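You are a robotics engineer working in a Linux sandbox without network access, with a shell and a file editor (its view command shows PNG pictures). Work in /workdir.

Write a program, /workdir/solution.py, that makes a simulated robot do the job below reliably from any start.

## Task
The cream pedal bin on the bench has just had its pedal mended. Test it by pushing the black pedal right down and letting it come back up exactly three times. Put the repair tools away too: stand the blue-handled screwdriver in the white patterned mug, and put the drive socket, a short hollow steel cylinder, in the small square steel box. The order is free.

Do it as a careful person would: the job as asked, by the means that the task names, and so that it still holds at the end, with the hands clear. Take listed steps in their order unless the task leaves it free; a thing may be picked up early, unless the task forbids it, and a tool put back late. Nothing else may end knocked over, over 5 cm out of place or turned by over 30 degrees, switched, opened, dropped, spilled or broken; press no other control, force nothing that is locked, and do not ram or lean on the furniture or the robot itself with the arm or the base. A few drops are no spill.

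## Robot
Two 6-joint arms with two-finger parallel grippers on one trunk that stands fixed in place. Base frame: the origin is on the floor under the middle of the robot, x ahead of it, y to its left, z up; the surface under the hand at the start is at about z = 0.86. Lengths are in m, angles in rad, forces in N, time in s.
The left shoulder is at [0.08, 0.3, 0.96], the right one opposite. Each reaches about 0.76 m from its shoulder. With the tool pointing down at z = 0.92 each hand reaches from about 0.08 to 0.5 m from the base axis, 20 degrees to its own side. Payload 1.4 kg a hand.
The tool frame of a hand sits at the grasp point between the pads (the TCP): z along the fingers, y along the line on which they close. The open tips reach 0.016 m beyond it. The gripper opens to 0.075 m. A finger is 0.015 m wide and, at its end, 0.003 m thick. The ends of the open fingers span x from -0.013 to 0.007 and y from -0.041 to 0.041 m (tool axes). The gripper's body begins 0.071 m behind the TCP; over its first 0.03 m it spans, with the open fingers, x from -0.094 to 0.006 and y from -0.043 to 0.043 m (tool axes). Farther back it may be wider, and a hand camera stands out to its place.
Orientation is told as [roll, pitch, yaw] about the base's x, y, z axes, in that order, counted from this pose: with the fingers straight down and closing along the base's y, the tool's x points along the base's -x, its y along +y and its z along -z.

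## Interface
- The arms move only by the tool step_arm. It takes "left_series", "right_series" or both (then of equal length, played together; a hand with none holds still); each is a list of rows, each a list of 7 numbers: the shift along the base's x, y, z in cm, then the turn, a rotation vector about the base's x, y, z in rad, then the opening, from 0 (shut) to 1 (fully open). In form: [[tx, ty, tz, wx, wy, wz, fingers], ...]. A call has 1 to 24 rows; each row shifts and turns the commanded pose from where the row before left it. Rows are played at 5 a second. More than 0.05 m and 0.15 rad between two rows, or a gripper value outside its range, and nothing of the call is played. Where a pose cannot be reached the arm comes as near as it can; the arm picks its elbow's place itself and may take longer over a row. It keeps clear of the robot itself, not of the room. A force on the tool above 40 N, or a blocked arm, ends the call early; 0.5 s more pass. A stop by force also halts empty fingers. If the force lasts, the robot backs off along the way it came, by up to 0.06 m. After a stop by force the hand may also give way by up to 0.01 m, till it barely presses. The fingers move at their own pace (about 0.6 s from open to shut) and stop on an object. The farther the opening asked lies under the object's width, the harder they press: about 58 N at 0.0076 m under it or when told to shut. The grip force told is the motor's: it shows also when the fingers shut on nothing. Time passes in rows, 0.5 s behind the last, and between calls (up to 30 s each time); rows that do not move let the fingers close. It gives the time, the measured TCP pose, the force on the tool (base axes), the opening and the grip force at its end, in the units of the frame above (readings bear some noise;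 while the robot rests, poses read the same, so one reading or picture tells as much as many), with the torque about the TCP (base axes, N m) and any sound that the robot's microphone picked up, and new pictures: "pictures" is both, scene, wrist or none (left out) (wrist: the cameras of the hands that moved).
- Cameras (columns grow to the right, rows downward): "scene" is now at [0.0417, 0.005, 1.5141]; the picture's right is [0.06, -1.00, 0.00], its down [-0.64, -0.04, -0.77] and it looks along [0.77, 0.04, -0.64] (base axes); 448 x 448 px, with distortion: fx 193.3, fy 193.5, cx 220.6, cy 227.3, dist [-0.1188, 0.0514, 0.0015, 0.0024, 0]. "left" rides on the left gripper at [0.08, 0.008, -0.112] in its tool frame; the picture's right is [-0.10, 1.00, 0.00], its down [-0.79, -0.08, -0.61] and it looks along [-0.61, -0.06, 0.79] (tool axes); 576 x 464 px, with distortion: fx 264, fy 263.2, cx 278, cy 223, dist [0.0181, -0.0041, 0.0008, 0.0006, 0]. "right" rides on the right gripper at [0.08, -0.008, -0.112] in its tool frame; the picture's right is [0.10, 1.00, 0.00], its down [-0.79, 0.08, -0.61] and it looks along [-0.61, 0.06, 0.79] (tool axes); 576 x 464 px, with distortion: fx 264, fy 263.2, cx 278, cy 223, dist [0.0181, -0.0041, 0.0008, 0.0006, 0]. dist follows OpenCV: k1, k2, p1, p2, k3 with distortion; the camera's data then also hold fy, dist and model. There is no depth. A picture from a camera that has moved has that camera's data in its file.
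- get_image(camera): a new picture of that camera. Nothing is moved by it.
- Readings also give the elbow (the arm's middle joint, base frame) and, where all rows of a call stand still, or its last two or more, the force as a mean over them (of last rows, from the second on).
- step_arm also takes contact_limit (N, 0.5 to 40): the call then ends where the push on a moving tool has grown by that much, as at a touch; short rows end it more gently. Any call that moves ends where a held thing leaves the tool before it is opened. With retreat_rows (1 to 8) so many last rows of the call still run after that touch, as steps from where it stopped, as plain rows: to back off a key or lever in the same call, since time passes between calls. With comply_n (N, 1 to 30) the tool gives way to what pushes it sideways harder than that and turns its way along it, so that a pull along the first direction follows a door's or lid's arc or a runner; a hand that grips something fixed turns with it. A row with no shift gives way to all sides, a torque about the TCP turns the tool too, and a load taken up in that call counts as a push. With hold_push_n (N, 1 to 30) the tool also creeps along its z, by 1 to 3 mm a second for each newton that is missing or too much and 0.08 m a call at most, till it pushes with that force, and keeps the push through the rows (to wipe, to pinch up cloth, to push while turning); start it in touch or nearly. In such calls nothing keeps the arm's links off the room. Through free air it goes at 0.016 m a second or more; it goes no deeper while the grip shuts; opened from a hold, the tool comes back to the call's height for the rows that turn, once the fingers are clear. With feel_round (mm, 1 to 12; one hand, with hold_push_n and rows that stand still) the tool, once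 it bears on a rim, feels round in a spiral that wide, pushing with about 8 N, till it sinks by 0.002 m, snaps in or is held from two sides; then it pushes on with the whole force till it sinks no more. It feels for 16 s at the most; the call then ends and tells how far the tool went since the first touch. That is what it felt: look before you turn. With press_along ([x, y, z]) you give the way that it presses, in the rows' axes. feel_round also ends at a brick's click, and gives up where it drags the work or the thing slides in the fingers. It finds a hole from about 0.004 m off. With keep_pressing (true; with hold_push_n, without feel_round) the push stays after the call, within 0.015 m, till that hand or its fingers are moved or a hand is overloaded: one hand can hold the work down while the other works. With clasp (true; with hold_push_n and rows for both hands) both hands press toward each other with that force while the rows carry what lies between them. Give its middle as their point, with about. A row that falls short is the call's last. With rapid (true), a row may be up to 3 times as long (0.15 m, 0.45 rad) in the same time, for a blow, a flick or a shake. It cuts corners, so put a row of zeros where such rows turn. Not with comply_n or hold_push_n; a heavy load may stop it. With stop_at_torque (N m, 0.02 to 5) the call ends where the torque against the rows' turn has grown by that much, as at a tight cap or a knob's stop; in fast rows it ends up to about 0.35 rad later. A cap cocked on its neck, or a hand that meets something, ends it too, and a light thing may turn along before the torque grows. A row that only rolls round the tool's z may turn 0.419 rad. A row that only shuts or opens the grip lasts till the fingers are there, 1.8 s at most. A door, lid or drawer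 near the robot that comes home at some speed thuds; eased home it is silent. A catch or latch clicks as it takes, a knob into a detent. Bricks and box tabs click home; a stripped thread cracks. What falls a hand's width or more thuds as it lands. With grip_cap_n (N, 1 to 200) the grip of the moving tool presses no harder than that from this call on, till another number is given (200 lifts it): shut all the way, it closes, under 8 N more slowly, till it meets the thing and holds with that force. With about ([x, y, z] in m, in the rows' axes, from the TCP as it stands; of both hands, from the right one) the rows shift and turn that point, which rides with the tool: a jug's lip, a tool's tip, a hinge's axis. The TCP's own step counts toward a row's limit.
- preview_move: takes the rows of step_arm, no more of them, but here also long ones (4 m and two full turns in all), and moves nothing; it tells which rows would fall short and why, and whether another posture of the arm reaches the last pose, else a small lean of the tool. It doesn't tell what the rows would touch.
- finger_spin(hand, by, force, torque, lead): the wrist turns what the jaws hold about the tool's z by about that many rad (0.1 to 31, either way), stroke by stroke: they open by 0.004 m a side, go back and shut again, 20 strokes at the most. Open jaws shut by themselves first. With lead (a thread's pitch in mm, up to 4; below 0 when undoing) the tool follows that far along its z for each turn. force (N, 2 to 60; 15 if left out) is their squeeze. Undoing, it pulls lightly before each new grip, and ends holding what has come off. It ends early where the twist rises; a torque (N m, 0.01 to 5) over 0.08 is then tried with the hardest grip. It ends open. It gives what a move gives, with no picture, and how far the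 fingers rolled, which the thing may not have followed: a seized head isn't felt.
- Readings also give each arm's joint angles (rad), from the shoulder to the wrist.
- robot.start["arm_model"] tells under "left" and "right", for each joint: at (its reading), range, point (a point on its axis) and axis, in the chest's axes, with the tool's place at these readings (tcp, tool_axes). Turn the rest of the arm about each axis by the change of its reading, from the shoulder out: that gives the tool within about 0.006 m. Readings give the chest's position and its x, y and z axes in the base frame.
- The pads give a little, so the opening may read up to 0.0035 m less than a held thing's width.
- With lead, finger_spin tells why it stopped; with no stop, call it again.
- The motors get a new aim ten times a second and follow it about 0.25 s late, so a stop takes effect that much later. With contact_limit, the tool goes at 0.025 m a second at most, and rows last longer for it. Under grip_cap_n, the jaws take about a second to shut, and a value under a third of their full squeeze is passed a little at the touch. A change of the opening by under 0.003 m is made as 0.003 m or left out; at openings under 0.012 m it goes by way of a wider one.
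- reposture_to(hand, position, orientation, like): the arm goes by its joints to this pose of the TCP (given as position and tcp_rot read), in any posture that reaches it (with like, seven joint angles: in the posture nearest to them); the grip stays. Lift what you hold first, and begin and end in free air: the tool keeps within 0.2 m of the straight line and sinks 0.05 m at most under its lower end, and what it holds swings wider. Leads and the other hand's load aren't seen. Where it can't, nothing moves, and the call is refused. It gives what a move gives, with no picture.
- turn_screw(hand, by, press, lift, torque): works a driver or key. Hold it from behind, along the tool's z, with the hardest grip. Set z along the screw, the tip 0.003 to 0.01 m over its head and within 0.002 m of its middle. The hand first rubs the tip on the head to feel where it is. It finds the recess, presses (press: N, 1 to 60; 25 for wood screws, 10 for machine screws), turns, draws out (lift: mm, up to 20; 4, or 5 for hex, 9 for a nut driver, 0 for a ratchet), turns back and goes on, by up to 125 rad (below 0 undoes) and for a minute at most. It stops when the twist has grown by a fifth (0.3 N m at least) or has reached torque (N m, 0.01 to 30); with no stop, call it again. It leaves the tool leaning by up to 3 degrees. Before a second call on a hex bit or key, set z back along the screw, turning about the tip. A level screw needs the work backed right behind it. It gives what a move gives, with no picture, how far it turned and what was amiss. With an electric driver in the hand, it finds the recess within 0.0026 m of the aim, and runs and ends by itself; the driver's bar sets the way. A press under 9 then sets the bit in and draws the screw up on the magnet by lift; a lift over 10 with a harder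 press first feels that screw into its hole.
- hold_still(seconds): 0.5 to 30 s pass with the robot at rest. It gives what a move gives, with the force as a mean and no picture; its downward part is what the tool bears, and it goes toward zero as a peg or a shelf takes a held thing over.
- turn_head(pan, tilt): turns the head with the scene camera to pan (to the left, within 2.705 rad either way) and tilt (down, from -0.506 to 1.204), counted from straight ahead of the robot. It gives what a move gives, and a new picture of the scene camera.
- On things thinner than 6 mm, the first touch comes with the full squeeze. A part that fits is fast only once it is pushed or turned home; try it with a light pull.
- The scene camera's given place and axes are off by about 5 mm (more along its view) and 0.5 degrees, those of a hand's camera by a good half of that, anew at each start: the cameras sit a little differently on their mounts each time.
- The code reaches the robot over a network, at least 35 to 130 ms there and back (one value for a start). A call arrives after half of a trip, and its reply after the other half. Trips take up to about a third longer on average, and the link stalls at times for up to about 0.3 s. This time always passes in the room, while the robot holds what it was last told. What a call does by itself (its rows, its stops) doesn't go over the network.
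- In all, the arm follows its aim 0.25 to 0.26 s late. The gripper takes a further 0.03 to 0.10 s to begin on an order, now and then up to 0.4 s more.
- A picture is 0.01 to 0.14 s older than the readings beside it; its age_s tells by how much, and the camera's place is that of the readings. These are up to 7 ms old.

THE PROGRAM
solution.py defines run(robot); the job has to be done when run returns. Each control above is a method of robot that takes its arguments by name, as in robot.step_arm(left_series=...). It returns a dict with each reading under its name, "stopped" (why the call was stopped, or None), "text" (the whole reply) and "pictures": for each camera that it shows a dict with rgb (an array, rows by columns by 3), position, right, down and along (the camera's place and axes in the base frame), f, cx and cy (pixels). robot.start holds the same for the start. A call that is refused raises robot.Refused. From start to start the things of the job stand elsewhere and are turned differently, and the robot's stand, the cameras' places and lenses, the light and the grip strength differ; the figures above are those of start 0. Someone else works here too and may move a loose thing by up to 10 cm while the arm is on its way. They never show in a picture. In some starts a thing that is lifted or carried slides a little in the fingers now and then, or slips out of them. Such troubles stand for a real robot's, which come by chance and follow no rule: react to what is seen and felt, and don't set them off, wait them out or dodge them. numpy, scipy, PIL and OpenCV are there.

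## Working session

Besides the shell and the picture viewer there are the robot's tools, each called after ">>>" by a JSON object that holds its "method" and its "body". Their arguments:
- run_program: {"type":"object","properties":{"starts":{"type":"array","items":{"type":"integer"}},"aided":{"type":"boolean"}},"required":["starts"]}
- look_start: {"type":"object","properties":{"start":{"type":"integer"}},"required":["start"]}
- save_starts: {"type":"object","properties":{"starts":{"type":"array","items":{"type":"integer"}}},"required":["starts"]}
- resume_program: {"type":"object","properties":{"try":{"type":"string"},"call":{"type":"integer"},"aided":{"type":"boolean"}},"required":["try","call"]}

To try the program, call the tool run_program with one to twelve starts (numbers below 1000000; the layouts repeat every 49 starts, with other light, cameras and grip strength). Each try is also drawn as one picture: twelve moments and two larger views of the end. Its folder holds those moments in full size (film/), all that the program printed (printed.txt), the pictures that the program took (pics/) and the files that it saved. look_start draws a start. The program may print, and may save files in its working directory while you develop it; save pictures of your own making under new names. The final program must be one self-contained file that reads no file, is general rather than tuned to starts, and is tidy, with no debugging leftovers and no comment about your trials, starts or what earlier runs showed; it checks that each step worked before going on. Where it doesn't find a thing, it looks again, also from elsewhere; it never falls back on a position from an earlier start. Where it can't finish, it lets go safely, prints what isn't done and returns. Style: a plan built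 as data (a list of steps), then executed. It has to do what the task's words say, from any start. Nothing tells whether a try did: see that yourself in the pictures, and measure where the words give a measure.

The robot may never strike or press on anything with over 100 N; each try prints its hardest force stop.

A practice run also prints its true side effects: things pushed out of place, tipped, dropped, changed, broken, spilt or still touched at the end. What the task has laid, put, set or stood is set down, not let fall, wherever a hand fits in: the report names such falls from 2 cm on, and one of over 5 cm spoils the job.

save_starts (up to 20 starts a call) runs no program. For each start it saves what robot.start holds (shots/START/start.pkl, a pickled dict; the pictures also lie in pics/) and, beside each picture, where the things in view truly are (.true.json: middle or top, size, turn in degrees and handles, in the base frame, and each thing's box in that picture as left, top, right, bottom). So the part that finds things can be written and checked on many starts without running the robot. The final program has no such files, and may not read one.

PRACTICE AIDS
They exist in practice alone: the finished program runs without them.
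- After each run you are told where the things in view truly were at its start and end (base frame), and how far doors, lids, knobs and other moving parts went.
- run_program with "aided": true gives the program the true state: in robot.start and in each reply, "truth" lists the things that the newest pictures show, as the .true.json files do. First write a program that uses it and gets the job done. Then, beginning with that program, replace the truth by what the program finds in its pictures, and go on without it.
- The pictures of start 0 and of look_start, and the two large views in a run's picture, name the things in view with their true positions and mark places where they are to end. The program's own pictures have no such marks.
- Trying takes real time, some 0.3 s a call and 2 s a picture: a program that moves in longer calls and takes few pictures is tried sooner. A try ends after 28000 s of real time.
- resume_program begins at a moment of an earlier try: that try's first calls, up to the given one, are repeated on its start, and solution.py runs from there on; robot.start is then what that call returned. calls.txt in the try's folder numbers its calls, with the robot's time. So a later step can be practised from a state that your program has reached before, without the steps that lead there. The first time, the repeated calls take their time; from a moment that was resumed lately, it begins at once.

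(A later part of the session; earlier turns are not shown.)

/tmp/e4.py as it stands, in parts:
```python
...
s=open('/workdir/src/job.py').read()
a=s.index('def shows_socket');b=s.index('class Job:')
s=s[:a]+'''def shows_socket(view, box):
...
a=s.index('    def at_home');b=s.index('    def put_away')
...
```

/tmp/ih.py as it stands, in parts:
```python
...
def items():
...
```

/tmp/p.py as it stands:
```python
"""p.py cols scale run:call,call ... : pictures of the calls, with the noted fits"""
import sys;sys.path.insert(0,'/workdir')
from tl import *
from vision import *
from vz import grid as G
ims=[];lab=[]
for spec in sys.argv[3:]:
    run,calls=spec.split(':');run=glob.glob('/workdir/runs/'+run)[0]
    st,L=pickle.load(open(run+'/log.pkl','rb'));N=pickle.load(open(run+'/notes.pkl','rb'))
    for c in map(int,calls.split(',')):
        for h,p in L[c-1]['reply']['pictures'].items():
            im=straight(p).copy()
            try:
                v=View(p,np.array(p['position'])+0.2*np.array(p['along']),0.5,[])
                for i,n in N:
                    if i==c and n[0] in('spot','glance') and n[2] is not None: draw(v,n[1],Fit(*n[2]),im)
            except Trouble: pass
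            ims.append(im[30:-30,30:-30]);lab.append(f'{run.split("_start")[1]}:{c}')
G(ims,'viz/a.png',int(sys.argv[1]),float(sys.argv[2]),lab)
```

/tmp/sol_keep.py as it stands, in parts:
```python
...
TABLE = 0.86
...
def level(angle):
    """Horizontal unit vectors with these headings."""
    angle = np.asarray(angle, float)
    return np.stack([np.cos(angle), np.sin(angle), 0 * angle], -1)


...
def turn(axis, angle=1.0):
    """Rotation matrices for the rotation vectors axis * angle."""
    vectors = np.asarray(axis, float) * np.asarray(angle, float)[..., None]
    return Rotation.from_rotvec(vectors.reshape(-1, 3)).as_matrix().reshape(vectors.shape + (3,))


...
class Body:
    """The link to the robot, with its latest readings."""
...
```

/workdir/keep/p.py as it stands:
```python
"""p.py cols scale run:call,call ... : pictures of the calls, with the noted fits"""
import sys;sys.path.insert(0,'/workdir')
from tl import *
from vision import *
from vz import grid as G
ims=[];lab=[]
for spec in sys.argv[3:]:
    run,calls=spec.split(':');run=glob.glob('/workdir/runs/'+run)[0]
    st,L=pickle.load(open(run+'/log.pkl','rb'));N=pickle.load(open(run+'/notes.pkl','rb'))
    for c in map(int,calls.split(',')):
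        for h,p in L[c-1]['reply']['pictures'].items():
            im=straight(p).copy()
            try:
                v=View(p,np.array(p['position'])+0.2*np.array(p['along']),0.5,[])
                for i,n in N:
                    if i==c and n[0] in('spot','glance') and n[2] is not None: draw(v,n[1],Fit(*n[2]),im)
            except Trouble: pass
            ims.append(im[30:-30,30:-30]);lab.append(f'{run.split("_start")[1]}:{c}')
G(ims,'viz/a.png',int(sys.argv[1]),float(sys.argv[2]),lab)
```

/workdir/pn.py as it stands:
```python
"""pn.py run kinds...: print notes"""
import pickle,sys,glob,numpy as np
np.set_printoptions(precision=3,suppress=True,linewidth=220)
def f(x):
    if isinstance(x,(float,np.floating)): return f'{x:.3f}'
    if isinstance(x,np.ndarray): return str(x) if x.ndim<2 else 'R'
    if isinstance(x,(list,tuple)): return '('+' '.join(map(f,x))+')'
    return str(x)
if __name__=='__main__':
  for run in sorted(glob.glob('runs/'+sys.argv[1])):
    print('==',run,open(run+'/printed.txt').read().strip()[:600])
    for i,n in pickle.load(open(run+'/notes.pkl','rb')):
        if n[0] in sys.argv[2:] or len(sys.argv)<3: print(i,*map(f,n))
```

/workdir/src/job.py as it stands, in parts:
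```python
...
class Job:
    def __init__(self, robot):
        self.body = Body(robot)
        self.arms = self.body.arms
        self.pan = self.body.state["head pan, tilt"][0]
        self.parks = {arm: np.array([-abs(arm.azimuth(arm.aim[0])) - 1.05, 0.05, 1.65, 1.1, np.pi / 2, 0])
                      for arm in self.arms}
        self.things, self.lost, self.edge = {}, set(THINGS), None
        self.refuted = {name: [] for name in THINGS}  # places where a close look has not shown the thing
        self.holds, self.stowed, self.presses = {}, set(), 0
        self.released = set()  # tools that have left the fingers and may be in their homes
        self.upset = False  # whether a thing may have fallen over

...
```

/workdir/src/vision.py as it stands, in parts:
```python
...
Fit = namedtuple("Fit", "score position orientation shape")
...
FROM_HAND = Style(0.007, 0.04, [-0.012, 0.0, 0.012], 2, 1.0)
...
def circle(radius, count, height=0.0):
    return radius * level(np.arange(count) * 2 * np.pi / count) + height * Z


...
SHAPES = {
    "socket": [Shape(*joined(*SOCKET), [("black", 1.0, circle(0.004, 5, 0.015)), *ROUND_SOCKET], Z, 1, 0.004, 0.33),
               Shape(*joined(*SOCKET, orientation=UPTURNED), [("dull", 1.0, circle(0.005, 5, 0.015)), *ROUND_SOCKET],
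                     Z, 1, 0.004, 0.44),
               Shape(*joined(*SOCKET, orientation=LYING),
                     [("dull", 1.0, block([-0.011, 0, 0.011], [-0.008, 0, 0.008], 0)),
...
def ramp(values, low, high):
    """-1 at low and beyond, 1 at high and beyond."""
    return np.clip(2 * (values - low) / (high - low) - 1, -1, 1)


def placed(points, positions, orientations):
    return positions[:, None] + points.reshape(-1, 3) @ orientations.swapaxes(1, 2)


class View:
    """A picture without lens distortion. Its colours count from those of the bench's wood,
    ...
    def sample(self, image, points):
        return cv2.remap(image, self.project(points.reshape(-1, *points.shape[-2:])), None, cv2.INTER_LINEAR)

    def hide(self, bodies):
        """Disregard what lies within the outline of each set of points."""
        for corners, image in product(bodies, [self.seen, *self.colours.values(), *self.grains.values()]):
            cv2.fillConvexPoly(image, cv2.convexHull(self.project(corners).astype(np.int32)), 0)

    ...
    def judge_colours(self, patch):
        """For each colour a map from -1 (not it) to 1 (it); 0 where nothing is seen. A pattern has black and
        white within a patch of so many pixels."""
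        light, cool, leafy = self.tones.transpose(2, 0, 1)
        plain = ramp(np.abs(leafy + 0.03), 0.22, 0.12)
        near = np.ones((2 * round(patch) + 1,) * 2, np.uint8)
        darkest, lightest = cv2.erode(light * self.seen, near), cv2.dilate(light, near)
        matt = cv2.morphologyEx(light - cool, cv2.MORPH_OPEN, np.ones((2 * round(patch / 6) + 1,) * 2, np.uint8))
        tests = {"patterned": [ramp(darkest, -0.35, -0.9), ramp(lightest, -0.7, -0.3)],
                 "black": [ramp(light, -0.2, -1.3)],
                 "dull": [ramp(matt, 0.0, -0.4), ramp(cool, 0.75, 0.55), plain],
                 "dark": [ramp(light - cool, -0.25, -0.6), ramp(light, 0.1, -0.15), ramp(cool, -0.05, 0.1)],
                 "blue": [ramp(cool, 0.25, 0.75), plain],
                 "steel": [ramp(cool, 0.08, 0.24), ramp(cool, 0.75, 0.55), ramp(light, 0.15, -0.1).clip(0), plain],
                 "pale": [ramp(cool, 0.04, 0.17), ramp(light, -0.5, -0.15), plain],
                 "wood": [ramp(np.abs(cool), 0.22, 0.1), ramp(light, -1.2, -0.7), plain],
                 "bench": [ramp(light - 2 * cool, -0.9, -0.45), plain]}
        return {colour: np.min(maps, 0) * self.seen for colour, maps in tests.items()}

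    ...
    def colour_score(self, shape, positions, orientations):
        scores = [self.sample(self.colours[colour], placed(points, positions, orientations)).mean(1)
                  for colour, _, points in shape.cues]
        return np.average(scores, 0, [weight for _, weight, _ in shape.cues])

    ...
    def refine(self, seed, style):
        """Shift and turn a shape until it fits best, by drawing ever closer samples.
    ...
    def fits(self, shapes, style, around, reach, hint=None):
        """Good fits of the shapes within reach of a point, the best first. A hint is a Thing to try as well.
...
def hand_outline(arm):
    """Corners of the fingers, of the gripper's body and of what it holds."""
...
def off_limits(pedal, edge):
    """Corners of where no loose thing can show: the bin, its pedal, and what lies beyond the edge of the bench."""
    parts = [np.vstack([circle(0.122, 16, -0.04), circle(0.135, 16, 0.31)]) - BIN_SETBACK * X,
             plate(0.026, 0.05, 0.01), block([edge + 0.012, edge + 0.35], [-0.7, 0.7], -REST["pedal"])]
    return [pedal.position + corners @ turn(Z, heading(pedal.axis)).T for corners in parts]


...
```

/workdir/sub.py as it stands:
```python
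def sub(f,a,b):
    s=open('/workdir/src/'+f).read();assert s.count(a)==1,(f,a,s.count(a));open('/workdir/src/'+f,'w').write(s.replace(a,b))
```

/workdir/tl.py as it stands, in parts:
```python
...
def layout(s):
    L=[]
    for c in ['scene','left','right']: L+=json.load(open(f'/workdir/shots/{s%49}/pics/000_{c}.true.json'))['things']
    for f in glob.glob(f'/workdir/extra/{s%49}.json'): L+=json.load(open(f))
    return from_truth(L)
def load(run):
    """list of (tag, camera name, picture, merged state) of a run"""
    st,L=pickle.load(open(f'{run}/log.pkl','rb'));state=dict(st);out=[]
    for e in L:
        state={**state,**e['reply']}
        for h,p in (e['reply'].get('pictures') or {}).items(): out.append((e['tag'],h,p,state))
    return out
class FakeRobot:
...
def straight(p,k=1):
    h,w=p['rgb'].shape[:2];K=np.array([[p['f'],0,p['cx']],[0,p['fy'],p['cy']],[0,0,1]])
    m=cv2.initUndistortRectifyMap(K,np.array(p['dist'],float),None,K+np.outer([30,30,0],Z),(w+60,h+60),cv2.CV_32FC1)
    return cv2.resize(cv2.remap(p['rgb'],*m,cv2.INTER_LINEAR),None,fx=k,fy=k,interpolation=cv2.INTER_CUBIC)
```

>>> {"method": "run_program", "body": {"starts": [982,990,994,1130,1137,1149,1155,1171]}}

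```text
start 982: the program ran to its end; ended at 187 s after 130 calls; force stops 0; side effects: none; picture: runs/044_start982/film.png
truly, at the start (base frame, m): pedal middle [0.65, 0.043, 0.899], turned to -0.0 degrees (shut 0.0, open 6.0); 70 mm blue screwdriver middle [0.466, 0.231, 0.873], turned -98.0 degrees; 19 mm drive socket middle [0.533, -0.101, 0.875], turned 157.0 degrees; steel back box top [0.698, -0.158, 0.863], turned -35.0 degrees; patterned mug middle [0.619, 0.263, 0.913], turned -76.0 degrees; stud finder switch middle [0.558, 0.52, 0.893], turned to -0.0 degrees (shut 0.0, open 40.0); stud finder middle [0.56, 0.52, 0.874], turned -80.0 degrees; voltage pen middle [0.711, -0.295, 0.87], turned 85.0 degrees; steel back box middle [0.698, -0.158, 0.872], turned -35.0 degrees
truly, at the end (base frame, m): pedal middle [0.65, 0.043, 0.899], turned to -0.0 degrees (shut 0.0, open 6.0); 70 mm blue screwdriver middle [0.616, 0.293, 0.943], turned -100.0 degrees; 19 mm drive socket middle [0.67, -0.165, 0.879], turned -72.0 degrees; steel back box top [0.693, -0.161, 0.863], turned -32.0 degrees; stud finder switch middle [0.558, 0.52, 0.893], turned to -0.0 degrees (shut 0.0, open 40.0); stud finder middle [0.56, 0.52, 0.874], turned -80.0 degrees; extractor nozzle middle [0.501, 0.827, 0.889], turned 1.0 degrees
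truly, parts that move: pedal turns from 0 (shut) to 6 (open) degrees: -0 at the start, -0 to 6.5 on the way, -0 at the end; stud finder switch turns from 0 (shut) to 40 (open) degrees: -0 at the start, -0 to -0 on the way, -0 at the end; pedal bin lid turns from 0 (shut) to 94 (open) degrees: -0 at the start, -0 to 31.8 on the way, -0 at the end; voltage pen switch turns from 0 (shut) to 40 (open) degrees: -0 at the start, -0 to -0 on the way, -0 at the end
MIMIC slip 28 [ 0.6948 -0.1581  0.9011]
put the socket in the box: stopped: the held thing has left the tool
MIMIC slip 117 [0.6051 0.2854 1.1249]
stand the screwdriver in the mug: stopped: the held thing has left the tool
All done.

start 990: the program ran to its end; ended at 288 s after 219 calls; force stops 0; side effects: none; picture: runs/044_start990/film.png
truly, at the start (base frame, m): pedal middle [0.6, -0.001, 0.899], turned to -0.0 degrees (shut 0.0, open 6.0); 70 mm blue screwdriver middle [0.55, 0.13, 0.873], turned 61.0 degrees; 19 mm drive socket middle [0.545, -0.041, 0.875], turned -116.0 degrees; steel back box top [0.595, -0.248, 0.863], turned -179.0 degrees; patterned mug middle [0.539, 0.313, 0.913], turned -128.0 degrees; steel back box middle [0.595, -0.248, 0.872], turned -179.0 degrees; voltage pen middle [0.661, -0.339, 0.87], turned 85.0 degrees; stud finder middle [0.51, 0.57, 0.874], turned -80.0 degrees
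truly, at the end (base frame, m): pedal middle [0.6, -0.001, 0.899], turned to -0.0 degrees (shut 0.0, open 6.0); 70 mm blue screwdriver middle [0.562, 0.331, 0.942], turned -166.0 degrees; 19 mm drive socket middle [0.598, -0.247, 0.879], turned -112.0 degrees; steel back box top [0.595, -0.248, 0.863], turned -179.0 degrees; stud finder middle [0.51, 0.57, 0.874], turned -80.0 degrees; extractor nozzle middle [0.451, 0.877, 0.889], turned 1.0 degrees; patterned mug middle [0.538, 0.313, 0.913], turned -128.0 degrees
truly, parts that move: pedal turns from 0 (shut) to 6 (open) degrees: -0 at the start, -0 to 6.5 on the way, -0 at the end; pedal bin lid turns from 0 (shut) to 94 (open) degrees: -0 at the start, -0 to 24.2 on the way, -0 at the end; voltage pen switch turns from 0 (shut) to 40 (open) degrees: -0 at the start, -0 to -0 on the way, -0 at the end; stud finder switch turns from 0 (shut) to 40 (open) degrees: -0 at the start, -0 to -0 on the way, -0 at the end
MIMIC slip 28 [ 0.5912 -0.252   0.9053]
put the socket in the box: stopped: the held thing has left the tool
MIMIC slip 140 [0.5267 0.0824 0.9168]
stand the screwdriver in the mug: stopped: the held thing has left the tool
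All done.

start 994: the program ran to its end; ended at 248 s after 185 calls; force stops 0; side effects: none; picture: runs/044_start994/film.png
truly, at the start (base frame, m): pedal middle [0.6, -0.137, 0.899], turned to -0.0 degrees (shut 0.0, open 6.0); 70 mm blue screwdriver middle [0.459, 0.032, 0.873], turned 55.0 degrees; site mug top [0.671, 0.104, 0.866], turned 131.0 degrees; 19 mm drive socket middle [0.524, -0.203, 0.875], turned -49.0 degrees; steel back box top [0.516, -0.462, 0.863], turned -155.0 degrees; steel back box middle [0.516, -0.462, 0.872], turned -155.0 degrees; stud finder middle [0.51, 0.57, 0.874], turned -80.0 degrees; voltage pen middle [0.661, -0.475, 0.87], turned 85.0 degrees; patterned mug middle [0.659, 0.118, 0.913], turned 131.0 degrees; voltage pen switch middle [0.656, -0.528, 0.884], turned to -0.0 degrees (shut 0.0, open 40.0); pedal bin middle [0.75, -0.137, 1.032], turned -90.0 degrees
truly, at the end (base frame, m): pedal middle [0.6, -0.137, 0.899], turned to -0.0 degrees (shut 0.0, open 6.0); 70 mm blue screwdriver middle [0.65, 0.103, 0.949], turned 30.0 degrees; site mug top [0.671, 0.104, 0.866], turned 131.0 degrees; 19 mm drive socket middle [0.515, -0.463, 0.879], turned -88.0 degrees; steel back box top [0.516, -0.462, 0.863], turned -155.0 degrees; steel back box middle [0.516, -0.462, 0.872], turned -155.0 degrees
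truly, parts that move: pedal turns from 0 (shut) to 6 (open) degrees: -0 at the start, -0 to 6.5 on the way, -0 at the end; voltage pen switch turns from 0 (shut) to 40 (open) degrees: -0 at the start, -0 to -0 on the way, -0 at the end; pedal bin lid turns from 0 (shut) to 94 (open) degrees: -0 at the start, -0 to 15.7 on the way, -0 at the end; wall screw slides from 0 (shut) to 20 (open) mm: 0 at the start, 0 to 0 on the way, 0 at the end
MIMIC slip 26 [ 0.5105 -0.4707  0.9174]
put the socket in the box: stopped: the held thing has left the tool
MIMIC slip 134 [0.4226 0.0084 0.8993]
stand the screwdriver in the mug: stopped: the held thing has left the tool
All done.

start 1130: the program ran to its end; ended at 513 s after 273 calls; force stops 0; side effects: site mug tipped; site mug was pushed out of place; picture: runs/044_start1130/film.png
truly, at the start (base frame, m): pedal middle [0.6, 0.071, 0.899], turned to -0.0 degrees (shut 0.0, open 6.0); 70 mm blue screwdriver middle [0.459, 0.23, 0.873], turned 127.0 degrees; 19 mm drive socket middle [0.481, -0.124, 0.875], turned 79.0 degrees; steel back box top [0.486, -0.214, 0.863], turned -176.0 degrees; steel back box middle [0.486, -0.214, 0.872], turned -176.0 degrees; patterned mug middle [0.557, 0.424, 0.913], turned 77.0 degrees; voltage pen middle [0.661, -0.267, 0.87], turned 85.0 degrees; stud finder middle [0.51, 0.57, 0.874], turned -80.0 degrees; pedal bin middle [0.75, 0.071, 1.032], turned -90.0 degrees
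truly, at the end (base frame, m): pedal middle [0.6, 0.071, 0.899], turned to -0.0 degrees (shut 0.0, open 6.0); site mug top [0.582, 0.42, 0.893], turned 113.0 degrees; 19 mm drive socket middle [0.487, -0.217, 0.879], turned 21.0 degrees; steel back box top [0.486, -0.214, 0.863], turned -176.0 degrees; stud finder middle [0.51, 0.57, 0.874], turned -80.0 degrees; extractor nozzle middle [0.451, 0.877, 0.889], turned 1.0 degrees; patterned mug middle [0.618, 0.456, 0.89], turned 113.0 degrees
truly, parts that move: pedal turns from 0 (shut) to 6 (open) degrees: -0 at the start, -0 to 6.5 on the way, -0 at the end; pedal bin lid turns from 0 (shut) to 94 (open) degrees: -0 at the start, -0 to 22.7 on the way, -0 at the end; voltage pen switch turns from 0 (shut) to 40 (open) degrees: -0 at the start, -0 to -0 on the way, -0 at the end; stud finder switch turns from 0 (shut) to 40 (open) degrees: -0 at the start, -0 to -0 on the way, -0 at the end; laser switch turns from 0 (shut) to 40 (open) degrees: -0 at the start, -0 to -0 on the way, -0 at the end; laser stand crank turns from 0 (shut) to 1080 (open) degrees: -0 at the start, -0 to -0 on the way, -0 at the end
MIMIC slip 28 [ 0.4821 -0.2138  0.9132]
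put the socket in the box: stopped: the held thing has left the tool
MIMIC slip 146 [0.5584 0.3916 1.1128]
stand the screwdriver in the mug: stopped: the held thing has left the tool
stand the screwdriver in the mug: the screwdriver is not to be found
stand the screwdriver in the mug: the screwdriver is not to be found
stand the screwdriver in the mug: the screwdriver is not to be found
stand the screwdriver in the mug: the screwdriver is not to be found
Not done: stand the screwdriver in the mug

start 1137: the program ran to its end; ended at 265 s after 162 calls; force stops 0; side effects: none; picture: runs/044_start1137/film.png
truly, at the start (base frame, m): pedal middle [0.6, -0.001, 0.899], turned to -0.0 degrees (shut 0.0, open 6.0); 70 mm blue screwdriver middle [0.55, 0.13, 0.873], turned 61.0 degrees; 19 mm drive socket middle [0.545, -0.041, 0.875], turned -116.0 degrees; steel back box top [0.595, -0.248, 0.863], turned -179.0 degrees; patterned mug middle [0.539, 0.313, 0.913], turned -128.0 degrees; steel back box middle [0.595, -0.248, 0.872], turned -179.0 degrees; voltage pen middle [0.661, -0.339, 0.87], turned 85.0 degrees; stud finder middle [0.51, 0.57, 0.874], turned -80.0 degrees
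truly, at the end (base frame, m): pedal middle [0.6, -0.001, 0.899], turned to -0.0 degrees (shut 0.0, open 6.0); 70 mm blue screwdriver middle [0.54, 0.329, 0.951], turned -134.0 degrees; 19 mm drive socket middle [0.586, -0.218, 0.876], turned -94.0 degrees; steel back box top [0.599, -0.231, 0.863], turned 175.0 degrees; stud finder switch middle [0.508, 0.57, 0.893], turned to -0.0 degrees (shut 0.0, open 40.0); stud finder middle [0.51, 0.57, 0.874], turned -80.0 degrees; extractor nozzle middle [0.451, 0.877, 0.889], turned 1.0 degrees; patterned mug middle [0.539, 0.314, 0.913], turned -127.0 degrees
truly, parts that move: pedal turns from 0 (shut) to 6 (open) degrees: -0 at the start, -0 to 6.5 on the way, -0 at the end; pedal bin lid turns from 0 (shut) to 94 (open) degrees: -0 at the start, -0 to 28.2 on the way, -0 at the end; voltage pen switch turns from 0 (shut) to 40 (open) degrees: -0 at the start, -0 to -0 on the way, -0 at the end; stud finder switch turns from 0 (shut) to 40 (open) degrees: -0 at the start, -0 to -0 on the way, -0 at the end
MIMIC slip 24 [ 0.5815 -0.2501  0.935 ]
put the socket in the box: stopped: the held thing has left the tool
put the socket in the box: the fingers did not get the socket
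MIMIC slip 149 [0.5152 0.3046 1.146 ]
stand the screwdriver in the mug: stopped: the held thing has left the tool
All done.

start 1149: the program ran to its end; ended at 269 s after 217 calls; force stops 0; side effects: none; picture: runs/044_start1149/film.png
truly, at the start (base frame, m): pedal middle [0.55, 0.089, 0.899], turned to -0.0 degrees (shut 0.0, open 6.0); 70 mm blue screwdriver middle [0.451, 0.249, 0.873], turned 82.0 degrees; site mug top [0.632, 0.331, 0.866], turned 129.0 degrees; 19 mm drive socket middle [0.378, 0.05, 0.875], turned -136.0 degrees; steel back box top [0.469, -0.038, 0.863], turned 73.0 degrees; voltage pen middle [0.611, -0.249, 0.87], turned 85.0 degrees; patterned mug middle [0.62, 0.345, 0.913], turned 129.0 degrees; steel back box middle [0.469, -0.038, 0.872], turned 73.0 degrees; stud finder middle [0.46, 0.57, 0.874], turned -80.0 degrees; pedal bin middle [0.7, 0.089, 1.032], turned -90.0 degrees
truly, at the end (base frame, m): pedal middle [0.55, 0.089, 0.899], turned to -0.0 degrees (shut 0.0, open 6.0); 70 mm blue screwdriver middle [0.614, 0.333, 0.951], turned 34.0 degrees; site mug top [0.632, 0.331, 0.866], turned 132.0 degrees; 19 mm drive socket middle [0.476, -0.036, 0.879], turned -170.0 degrees; steel back box top [0.469, -0.038, 0.863], turned 73.0 degrees; stud finder middle [0.454, 0.571, 0.874], turned -81.0 degrees; extractor nozzle middle [0.401, 0.877, 0.889], turned 1.0 degrees; laser stand crank middle [0.528, 0.87, 1.023], turned to -0.0 degrees (shut 0.0, open 1080.0); laser switch middle [0.531, 0.87, 1.138], turned to -0.0 degrees (shut 0.0, open 40.0)
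truly, parts that move: pedal turns from 0 (shut) to 6 (open) degrees: -0 at the start, -0 to 6.5 on the way, -0 at the end; laser stand crank turns from 0 (shut) to 1080 (open) degrees: -0 at the start, -0 to -0 on the way, -0 at the end; laser switch turns from 0 (shut) to 40 (open) degrees: -0 at the start, -0 to -0 on the way, -0 at the end; pedal bin lid turns from 0 (shut) to 94 (open) degrees: -0 at the start, -0 to 28.5 on the way, -0 at the end; stud finder switch turns from 0 (shut) to 40 (open) degrees: -0 at the start, -0 to 0.1 on the way, 0.1 at the end; wall screw slides from 0 (shut) to 20 (open) mm: 0 at the start, 0 to 0 on the way, 0 at the end; laser head slides from 0 (shut) to 60 (open) mm: -0 at the start, -0 to -0 on the way, -0 at the end
MIMIC slip 26 [ 0.4689 -0.0424  0.9072]
put the socket in the box: stopped: the held thing has left the tool
MIMIC slip 142 [0.6147 0.3495 1.1506]
stand the screwdriver in the mug: stopped: the held thing has left the tool
All done.

start 1155: the program ran to its end; ended at 396 s after 235 calls; force stops 0; side effects: none; picture: runs/044_start1155/film.png
truly, at the start (base frame, m): pedal middle [0.635, -0.05, 0.899], turned to -0.0 degrees (shut 0.0, open 6.0); 70 mm blue screwdriver middle [0.469, 0.124, 0.873], turned -178.0 degrees; 19 mm drive socket middle [0.62, -0.149, 0.875], turned -35.0 degrees; steel back box top [0.536, -0.268, 0.863], turned 165.0 degrees; steel back box middle [0.536, -0.268, 0.872], turned 165.0 degrees; patterned mug middle [0.514, 0.262, 0.913], turned 169.0 degrees; stud finder middle [0.46, 0.57, 0.874], turned -80.0 degrees; voltage pen middle [0.696, -0.388, 0.87], turned 85.0 degrees
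truly, at the end (base frame, m): pedal middle [0.635, -0.05, 0.899], turned to -0.0 degrees (shut 0.0, open 6.0); 70 mm blue screwdriver middle [0.547, 0.257, 0.951], turned -111.0 degrees; 19 mm drive socket middle [0.398, -0.241, 0.872], turned -29.0 degrees; steel back box top [0.536, -0.268, 0.863], turned 166.0 degrees; stud finder middle [0.46, 0.57, 0.874], turned -80.0 degrees; extractor nozzle middle [0.401, 0.877, 0.889], turned 1.0 degrees; patterned mug middle [0.514, 0.262, 0.913], turned 169.0 degrees
truly, parts that move: pedal turns from 0 (shut) to 6 (open) degrees: -0 at the start, -0 to 6.5 on the way, -0 at the end; pedal bin lid turns from 0 (shut) to 94 (open) degrees: -0 at the start, -0 to 29.9 on the way, -0 at the end; stud finder switch turns from 0 (shut) to 40 (open) degrees: -0 at the start, -0 to -0 on the way, -0 at the end; voltage pen switch turns from 0 (shut) to 40 (open) degrees: -0 at the start, -0 to -0 on the way, -0 at the end; laser stand crank turns from 0 (shut) to 1080 (open) degrees: -0 at the start, -0 to -0 on the way, -0 at the end; bench light switch turns from 0 (shut) to 40 (open) degrees: 40 at the start, 40 to 40 on the way, 40 at the end
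MIMIC slip 22 [ 0.5176 -0.2382  0.9647]
put the socket in the box: stopped: the held thing has left the tool
put the socket in the box: no hand can grasp the socket
put the socket in the box: no hand can grasp the socket
put the socket in the box: no hand can grasp the socket
put the socket in the box: no hand can grasp the socket
MIMIC slip 187 [0.4012 0.1478 0.8948]
stand the screwdriver in the mug: stopped: the held thing has left the tool
Not done: put the socket in the box

start 1171: the program ran to its end; ended at 252 s after 173 calls; force stops 0; side effects: none; picture: runs/044_start1171/film.png
truly, at the start (base frame, m): pedal middle [0.363, -0.556, 0.899], turned to -0.0 degrees (shut 0.0, open 6.0); 70 mm blue screwdriver middle [0.477, -0.222, 0.873], turned 76.0 degrees; site mug top [0.585, -0.457, 0.866], turned 172.0 degrees; 19 mm drive socket middle [0.144, -0.536, 0.875], turned -58.0 degrees; steel back box top [0.098, -0.704, 0.863], turned -172.0 degrees; steel back box middle [0.098, -0.704, 0.872], turned -172.0 degrees; voltage pen middle [0.168, -0.838, 0.87], turned 40.0 degrees; pedal bin middle [0.47, -0.662, 1.032], turned -135.0 degrees; patterned mug middle [0.567, -0.454, 0.913], turned 172.0 degrees; pedal bin lid middle [0.469, -0.661, 1.223], turned to -0.0 degrees (shut 0.0, open 94.0)
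truly, at the end (base frame, m): pedal middle [0.363, -0.556, 0.899], turned to -0.0 degrees (shut 0.0, open 6.0); 70 mm blue screwdriver middle [0.584, -0.469, 0.943], turned 90.0 degrees; site mug top [0.585, -0.457, 0.866], turned 172.0 degrees; steel back box middle [0.097, -0.704, 0.872], turned -172.0 degrees; voltage pen middle [0.168, -0.838, 0.87], turned 40.0 degrees
truly, parts that move: pedal turns from 0 (shut) to 6 (open) degrees: -0 at the start, -0 to 6.5 on the way, -0 at the end; pedal bin lid turns from 0 (shut) to 94 (open) degrees: -0 at the start, -0 to 33.7 on the way, -0 at the end; voltage pen switch turns from 0 (shut) to 40 (open) degrees: -0 at the start, -0 to -0 on the way, -0 at the end; stud finder switch turns from 0 (shut) to 40 (open) degrees: -0 at the start, -0 to -0 on the way, -0 at the end; wall screw slides from 0 (shut) to 20 (open) mm: 0 at the start, 0 to 0 on the way, 0 at the end
MIMIC slip 42 [ 0.1355 -0.5296  0.9138]
put the socket in the box: stopped: the held thing has left the tool
MIMIC slip 159 [ 0.5766 -0.4594  1.0925]
stand the screwdriver in the mug: stopped: the held thing has left the tool
All done.
```

```bash
cd /workdir && export OMP_NUM_THREADS=1 OPENBLAS_NUM_THREADS=1 && python pn.py '044_start1155' glance spot choice boxed | awk '$1>=22 && $1<=100' | grep -v 'pedal\|mug\|screwdriver' | cut -c1-160 | head -50; python pn.py '044_start1149' glance spot choice blue | awk '$1>=140' | grep -v 'pedal\|box' | cut -c1-160 | head -40
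```

```text
30 glance box (0.382 [ 0.533 -0.256  0.86 ] R 0)
30 glance socket None
33 boxed 0.012 2450
34 glance box (0.387 [ 0.533 -0.256  0.86 ] R 0)
34 glance socket None
35 glance box (0.393 [ 0.533 -0.256  0.86 ] R 0)
35 glance socket None
37 glance box (0.408 [ 0.529 -0.257  0.86 ] R 0)
37 glance socket None
39 glance box (0.381 [ 0.537 -0.259  0.86 ] R 0)
39 glance socket None
43 glance box (0.274 [ 0.535 -0.257  0.86 ] R 0)
43 glance socket None
45 spot socket (0.312 [ 0.635 -0.54   0.872] R 2)
45 choice socket (1.213 right [ 0.631 -0.54   0.884] R)
47 spot socket (0.404 [ 0.726 -0.543  0.868] R 2)
52 glance box (0.365 [ 0.534 -0.256  0.86 ] R 0)
52 glance socket None
55 boxed 0.012 2401
56 glance box (0.365 [ 0.533 -0.256  0.86 ] R 0)
56 glance socket None
57 glance box (0.382 [ 0.533 -0.256  0.86 ] R 0)
57 glance socket None
59 glance box (0.396 [ 0.528 -0.256  0.86 ] R 0)
59 glance socket None
61 glance box (0.371 [ 0.538 -0.259  0.86 ] R 0)
61 glance socket None
63 spot socket (0.307 [ 0.636 -0.539  0.872] R 2)
63 choice socket (1.285 right [ 0.632 -0.539  0.884] R)
65 spot socket (0.425 [ 0.675 -0.544  0.867] R 2)
66 choice socket (5.379 right [ 0.672 -0.544  0.886] R)
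68 spot socket (0.435 [ 0.68  -0.548  0.864] R 2)
70 spot socket (0.432 [ 0.742 -0.56   0.868] R 2)
76 glance box (0.359 [ 0.533 -0.255  0.86 ] R 0)
76 glance socket None
79 boxed 0.012 2499
80 glance box (0.358 [ 0.533 -0.256  0.86 ] R 0)
80 glance socket None
81 glance box (0.350 [ 0.533 -0.256  0.86 ] R 0)
81 glance socket None
83 glance box (0.407 [ 0.529 -0.256  0.86 ] R 0)
83 glance socket None
85 glance box (0.386 [ 0.537 -0.259  0.86 ] R 0)
85 glance socket None
87 spot socket (0.305 [ 0.636 -0.54   0.872] R 2)
87 choice socket (1.295 right [ 0.632 -0.54   0.884] R)
89 spot socket (0.464 [ 0.666 -0.543  0.872] R 2)
90 choice socket (3.810 right [ 0.663 -0.543  0.886] R)
92 spot socket (0.462 [ 0.786 -0.551  0.876] R 2)
98 glance box (0.366 [ 0.534 -0.257  0.86 ] R 0)
== runs/044_start1149 MIMIC slip 26 [ 0.4689 -0.0424  0.9072]
MIMIC slip 142 [0.6147 0.3495 1.1506]
stand the screwdriver in the mug: stopped: the held thing has left the tool
All done.
141 spot mug (0.376 [0.623 0.337 0.855] R 0)
141 choice mug (0.310 left [0.618 0.334 1.008] R)
150 glance mug (0.280 [0.631 0.335 0.86 ] R 0)
150 glance screwdriver (0.406 [0.555 0.558 0.873] R 0)
153 blue 0.000
154 glance mug (0.287 [0.632 0.334 0.86 ] R 0)
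154 glance screwdriver (0.412 [0.555 0.558 0.872] R 0)
154 choice screwdriver (4.571 left [0.554 0.557 0.88 ] R)
156 spot screwdriver (0.381 [0.559 0.55  0.868] R 0)
158 spot screwdriver (0.420 [0.563 0.55  0.859] R 0)
167 choice relay (2.197 left [0.407 0.38  0.876] R)
180 glance mug (0.287 [0.63  0.333 0.86 ] R 0)
180 choice screwdriver (1.411 left [0.396 0.38  0.878] R)
182 spot screwdriver (0.514 [0.398 0.383 0.874] R 0)
184 spot screwdriver (0.488 [0.402 0.383 0.873] R 0)
194 glance mug (0.279 [0.631 0.334 0.86 ] R 0)
196 spot mug (0.364 [0.625 0.332 0.856] R 0)
198 spot mug (0.375 [0.627 0.338 0.852] R 0)
198 choice mug (1.017 left [0.623 0.331 0.998] R)
216 blue 0.170
```

```bash
cd /workdir && export OMP_NUM_THREADS=1 OPENBLAS_NUM_THREADS=1 && python /tmp/p.py 3 0.8 044_start1155:30,42,45,47,65 044_start1149:158
```

```text
(no output)
```

View /workdir/viz/a.png

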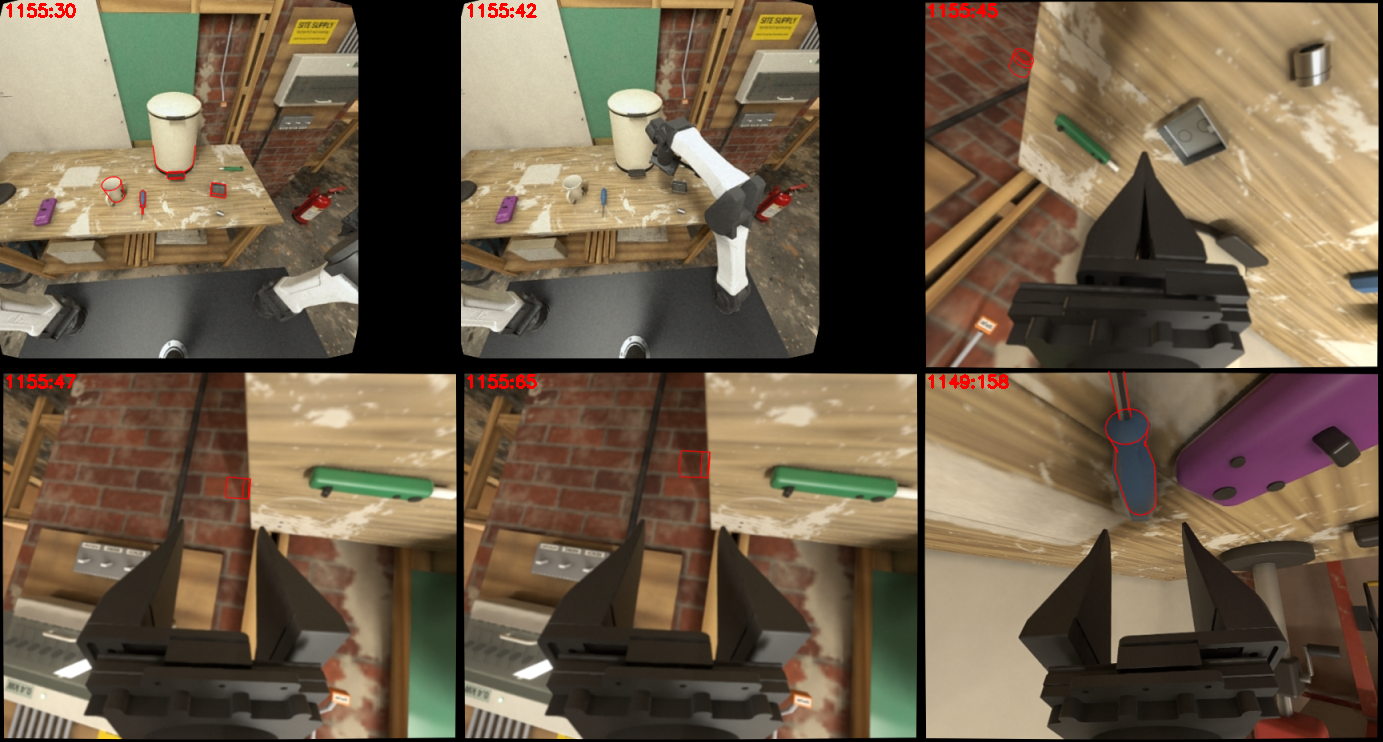

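```bash
cd /workdir && export OMP_NUM_THREADS=1 OPENBLAS_NUM_THREADS=1 && cat > /tmp/f6.py <<'E'
import sys;sys.path.insert(0,'/workdir')
from tl import *
from job import *
np.set_printoptions(precision=3,suppress=True,linewidth=200)
st,L=pickle.load(open('runs/044_start1155/log.pkl','rb'));T=layout(1155)
ims=[]
for c,pt,reach in ((42,[0.565,-0.2,0.875],0.28),(45,[0.565,-0.35,0.875],0.28),(47,[0.635,-0.54,0.875],0.13)):
    state=dict(st)
    for e in L[:c]: state.update(e['reply'])
    ps=L[c-1]['reply']['pictures']
    if 'right' not in ps: c-=1;ps=L[c-1]['reply']['pictures']
    if 'right' not in ps: c+=2;ps=L[c-1]['reply']['pictures']
    print(c,[ (i+1,e['control'],e['args'].get('camera')) for i,e in enumerate(L[38:48],38)] if c<43 else '')
    if 'right' not in ps: continue
    arm=Body(FakeRobot(state)).arms[1];v=View(ps['right'],np.array(pt),0.1,hand_outline(arm))
    if c<46: v.hide(off_limits(T['pedal'],0.285))
    for f in v.fits(SHAPES['socket'],FROM_HAND,np.array(pt),reach)[:5]+[v.refine(Fit(0,np.array([0.398,-0.241,0.873]),turn(Z,a),SHAPES['socket'][2]),FROM_HAND) for a in (0,1,2,3,4,5)]:
        print(round(f.score,3),f.position,[round(float(v.sample(v.colours[col],placed(p,f.position[None],f.orientation[None])).mean()),2) for col,_,p in f.shape.cues])
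    ims.append(np.hstack([straight(ps['right'])]+[np.dstack([(127+127*v.colours[k]).astype(np.uint8)]*3) for k in('dull','bench')]))
cv2.imwrite('viz/a.png',cv2.resize(np.vstack(ims),None,fx=0.6,fy=0.6)[...,::-1])
E
python /tmp/f6.py
```

```text
41 [(39, 'get_image', 'scene'), (40, 'step_arm', None), (41, 'get_image', 'right'), (42, 'turn_head', None), (43, 'get_image', 'scene'), (44, 'step_arm', None), (45, 'get_image', 'right'), (46, 'step_arm', None), (47, 'get_image', 'right'), (48, 'step_arm', None)]
0.004 [ 0.421 -0.233  0.874] [0.0, 0.36]
0.003 [ 0.42  -0.232  0.874] [0.0, 0.36]
0.003 [ 0.424 -0.231  0.88 ] [0.0, 0.43]
0.007 [ 0.42  -0.225  0.875] [-0.02, 0.43]
0.003 [ 0.423 -0.231  0.88 ] [-0.01, 0.43]
0.003 [ 0.425 -0.233  0.874] [-0.07, 0.43]
45 
0.312 [ 0.635 -0.54   0.872] [0.89, 0.96]
0.326 [ 0.642 -0.546  0.864] [0.89, 0.98]
0.332 [ 0.648 -0.55   0.858] [0.89, 0.98]
0.303 [ 0.647 -0.549  0.86 ] [0.9, 0.98]
0.392 [ 0.392 -0.249  0.87 ] [0.64, 1.0]
0.336 [ 0.398 -0.25   0.859] [0.96, 0.98]
0.391 [ 0.393 -0.249  0.87 ] [0.64, 1.0]
0.391 [ 0.393 -0.249  0.87 ] [0.63, 1.0]
0.328 [ 0.398 -0.25   0.86 ] [0.95, 1.0]
0.392 [ 0.392 -0.25   0.871] [0.64, 1.0]
47 
0.426 [ 0.67  -0.543  0.869] [0.89, 0.86]
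0.408 [ 0.731 -0.543  0.866] [0.88, 0.79]
0.427 [ 0.664 -0.542  0.872] [0.9, 0.86]
0.418 [ 0.733 -0.543  0.865] [0.87, 0.83]
0.403 [ 0.653 -0.541  0.879] [0.91, 0.84]
0.0 [ 0.398 -0.241  0.873] [0.0, 0.0]
0.0 [ 0.398 -0.241  0.873] [0.0, 0.0]
0.0 [ 0.398 -0.241  0.873] [0.0, 0.0]
0.0 [ 0.398 -0.241  0.873] [0.0, 0.0]
0.0 [ 0.398 -0.241  0.873] [0.0, 0.0]
0.0 [ 0.398 -0.241  0.873] [0.0, 0.0]
```

View /workdir/viz/a.png

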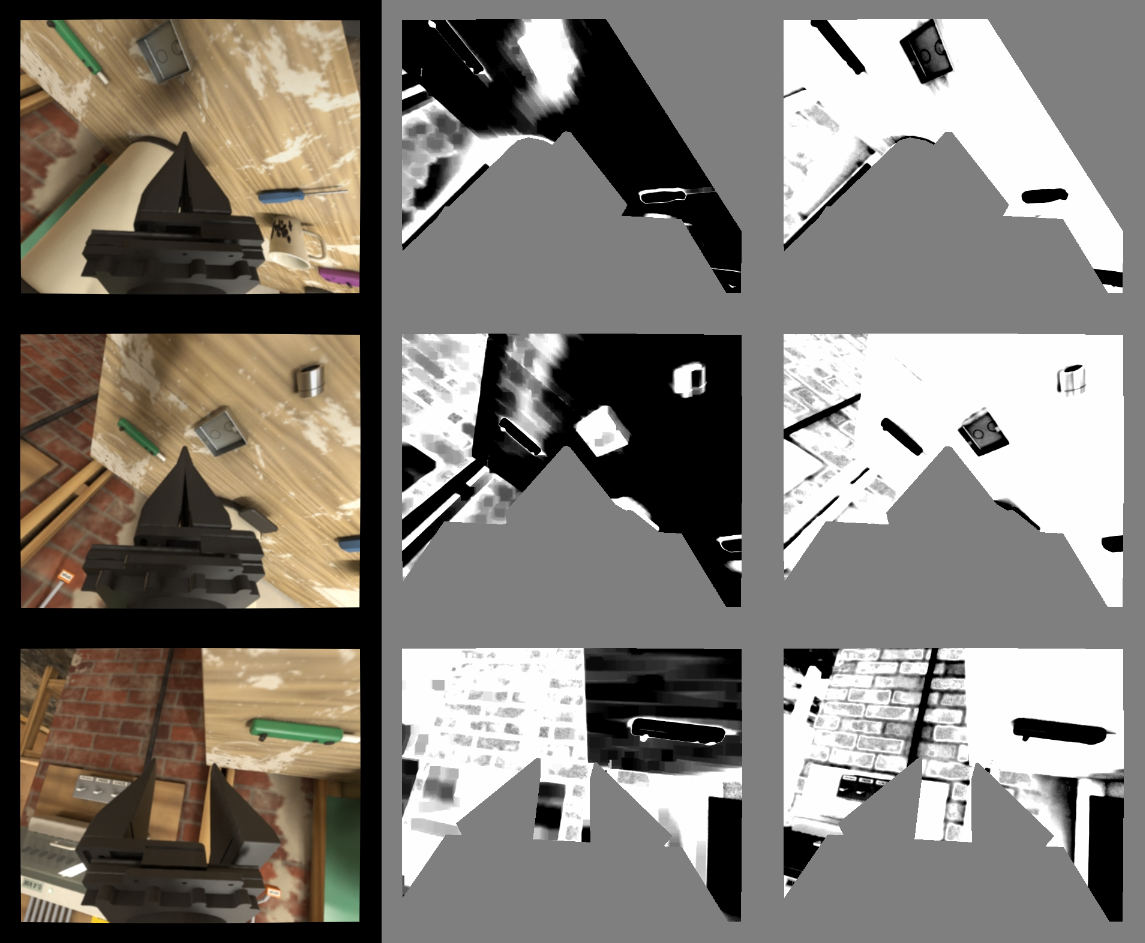

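```bash
cd /workdir && export OMP_NUM_THREADS=1 OPENBLAS_NUM_THREADS=1 && cat > /tmp/f7.py <<'E'
import sys;sys.path.insert(0,'/workdir')
from tl import *
from job import *
np.set_printoptions(precision=2,suppress=True,linewidth=200)
R=[]
for run in sorted(glob.glob('runs/04[234]*/log.pkl'))+sorted(glob.glob('runs/038*/log.pkl')):
    st,L=pickle.load(open(run,'rb'));N=pickle.load(open(run.replace('log','notes'),'rb'));states=[];state=dict(st)
    for e in L: state={**state,**e['reply']};states.append(state)
    for i,n in N:
        if n[0]=='spot' and n[1]=='socket' and n[2]:
            (h,p),=L[i-1]['reply']['pictures'].items();arm=[a for a in Body(FakeRobot(states[i-1])).arms if a.name==h][0]
            v=View(p,n[2][1] if '1155' not in run or i<30 else np.array([0.6,-0.45,0.86]),0.1,hand_outline(arm));ring=n[2][1]+np.vstack([circle(0.031,30),circle(0.045,30)]);t=v.sample(v.tones,ring)[v.sample(v.seen,ring)>0.9]
            R.append((np.percentile(t[:,1],25).round(2),np.percentile(t[:,0],25).round(2),np.percentile(t[:,2],25).round(2),round(float(v.sample(v.colours['wood'],ring).mean()),2),run[5:-8],i,n[2][3],round(n[2][0],2)))
R.sort()
for r in R[:16]: print(*r)
print('lying');
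for r in R:
    if r[6]==2 and '1155' not in r[4]: print(*r)
E
python /tmp/f7.py
```

```text
-0.31 -0.87 -0.14 0.11 044_start1155 65 2 0.43
-0.3 -0.95 -0.14 0.02 044_start1155 68 2 0.43
-0.28 -0.95 -0.14 0.12 044_start1155 111 2 0.47
-0.27 -0.75 -0.14 0.23 044_start1155 47 2 0.4
-0.26 -0.9 -0.13 0.08 044_start1155 89 2 0.46
-0.22 -0.92 -0.15 -0.23 044_start1155 92 2 0.46
-0.22 -0.87 -0.14 0.24 044_start1155 70 2 0.43
-0.15 -0.58 -0.01 0.43 042_start1062 9 0 0.52
-0.14 -0.8 -0.14 0.12 044_start1155 114 2 0.44
-0.13 -0.8 -0.14 0.31 038_start990 106 2 0.37
-0.12 -0.69 -0.11 0.41 038_start990 104 2 0.3
-0.11 -0.81 -0.12 0.41 044_start1137 43 2 0.31
-0.09 -0.72 -0.02 0.2 042_start1032 9 0 0.52
-0.09 -0.34 -0.01 0.83 044_start1171 25 0 0.54
-0.07 -0.7 -0.01 0.62 043_start1119 9 0 0.46
-0.07 -0.62 -0.01 0.38 044_start990 45 0 0.56
lying
-0.13 -0.8 -0.14 0.31 038_start990 106 2 0.37
-0.12 -0.69 -0.11 0.41 038_start990 104 2 0.3
-0.11 -0.81 -0.12 0.41 044_start1137 43 2 0.31
0.02 -0.29 -0.04 0.22 044_start1137 60 2 0.22
0.03 -0.33 -0.03 0.23 044_start1137 58 2 0.36
0.05 -0.3 -0.03 0.11 044_start1137 56 2 0.38
```

```bash
cd /workdir && export OMP_NUM_THREADS=1 OPENBLAS_NUM_THREADS=1 && cat > /tmp/f8.py <<'E'
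import sys;sys.path.insert(0,'/workdir')
from tl import *
from job import *
np.set_printoptions(precision=2,suppress=True,linewidth=200)
R=[]
for run in sorted(glob.glob('runs/04[234]*/log.pkl'))+sorted(glob.glob('runs/03[08]*/log.pkl')):
    st,L=pickle.load(open(run,'rb'));N=pickle.load(open(run.replace('log','notes'),'rb'));states=[];state=dict(st);last=None;heads=0
    for e in L: state={**state,**e['reply']};states.append(state)
    for i,n in N:
        if n[0] in('spot','glance') and n[2] and n[1]!='mug':
            (h,p),=L[i-1]['reply']['pictures'].items()
            if h=='scene' and i>6: continue
            if i!=last:
                hid=[] if h=='scene' else hand_outline([a for a in Body(FakeRobot(states[i-1])).arms if a.name==h][0])
                v=View(p,*((0.55*level(st['head pan, tilt'][0])+TABLE*Z,0.35) if h=='scene' else (n[2][1],0.1)),hid);last=i
                old=v.colours['bench'];_,cool,leafy=v.tones.transpose(2,0,1);new=np.minimum(old,ramp(leafy+cool/2,-0.22,-0.13))*v.seen
            sh=SHAPES[n[1]][n[2][3] or 0];s=[]
            for m in(old,new): v.colours['bench']=m;s.append(v.colour_score(sh,n[2][1][None],n[2][2][None])[0])
            R.append((round(s[1]/s[0],2),run[5:-8],i,h,n[1],n[2][3],round(n[2][0],2),n[2][1]))
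R.sort(key=lambda r:r[0]);print(len(R))
for r in R[:24]: print(*r)
E
python /tmp/f8.py
```

```text
1200
-0.24 044_start1155 70 right socket 2 0.43 [ 0.74 -0.56  0.87]
-0.12 044_start1155 114 right socket 2 0.44 [ 0.73 -0.56  0.89]
0.39 044_start1155 68 right socket 2 0.43 [ 0.68 -0.55  0.86]
0.41 044_start1155 111 right socket 2 0.47 [ 0.66 -0.55  0.86]
0.43 044_start1155 89 right socket 2 0.46 [ 0.67 -0.54  0.87]
0.47 044_start1155 65 right socket 2 0.43 [ 0.68 -0.54  0.87]
0.52 044_start1155 47 right socket 2 0.4 [ 0.73 -0.54  0.87]
0.52 044_start1155 92 right socket 2 0.46 [ 0.79 -0.55  0.88]
0.59 038_start990 106 right socket 2 0.37 [ 0.81 -0.54  0.89]
0.81 044_start1137 43 right socket 2 0.31 [ 0.69 -0.52  0.89]
0.82 038_start990 104 right socket 2 0.3 [ 0.69 -0.53  0.89]
0.91 038_start994 65 right box 0 0.32 [ 0.52 -0.47  0.86]
0.93 044_start994 58 right box 0 0.34 [ 0.52 -0.47  0.86]
0.94 044_start994 23 right box 0 0.43 [ 0.52 -0.47  0.86]
0.94 044_start994 68 right box 0 0.4 [ 0.52 -0.47  0.86]
0.94 038_start994 40 right box 0 0.25 [ 0.53 -0.47  0.86]
0.94 038_start994 63 right box 0 0.37 [ 0.52 -0.47  0.87]
0.95 044_start994 25 right box 0 0.35 [ 0.52 -0.47  0.86]
0.96 038_start988 48 right socket 0 0.61 [ 0.6  -0.36  0.87]
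0.97 030_start996 111 left screwdriver 0 0.66 [0.55 0.18 0.89]
0.98 044_start994 5 scene box 0 0.41 [ 0.52 -0.46  0.86]
0.98 030_start988 9 right socket 0 0.58 [ 0.62 -0.36  0.87]
0.98 038_start986 54 right box 0 0.3 [ 0.55 -0.3   0.85]
0.98 038_start988 25 right box 0 0.55 [ 0.49 -0.46  0.85]
```

```bash
cd /workdir && export OMP_NUM_THREADS=1 OPENBLAS_NUM_THREADS=1 && python - <<'E'
from sub import sub
sub('vision.py','"bench": [ramp(light - 2 * cool, -0.9, -0.45), plain]}','"bench": [ramp(light - 2 * cool, -0.9, -0.45), ramp(leafy + cool / 2, -0.22, -0.13), plain]}')
E
python /tmp/f6.py | sed -n '8,14p'
```

```text
45 
0.391 [ 0.392 -0.25   0.872] [0.64, 1.0]
0.391 [ 0.393 -0.249  0.87 ] [0.63, 1.0]
0.349 [ 0.395 -0.257  0.894] [0.76, 1.0]
0.301 [ 0.64  -0.544  0.867] [0.89, 0.85]
0.318 [ 0.397 -0.252  0.866] [0.93, 1.0]
0.392 [ 0.392 -0.249  0.87 ] [0.64, 1.0]
```

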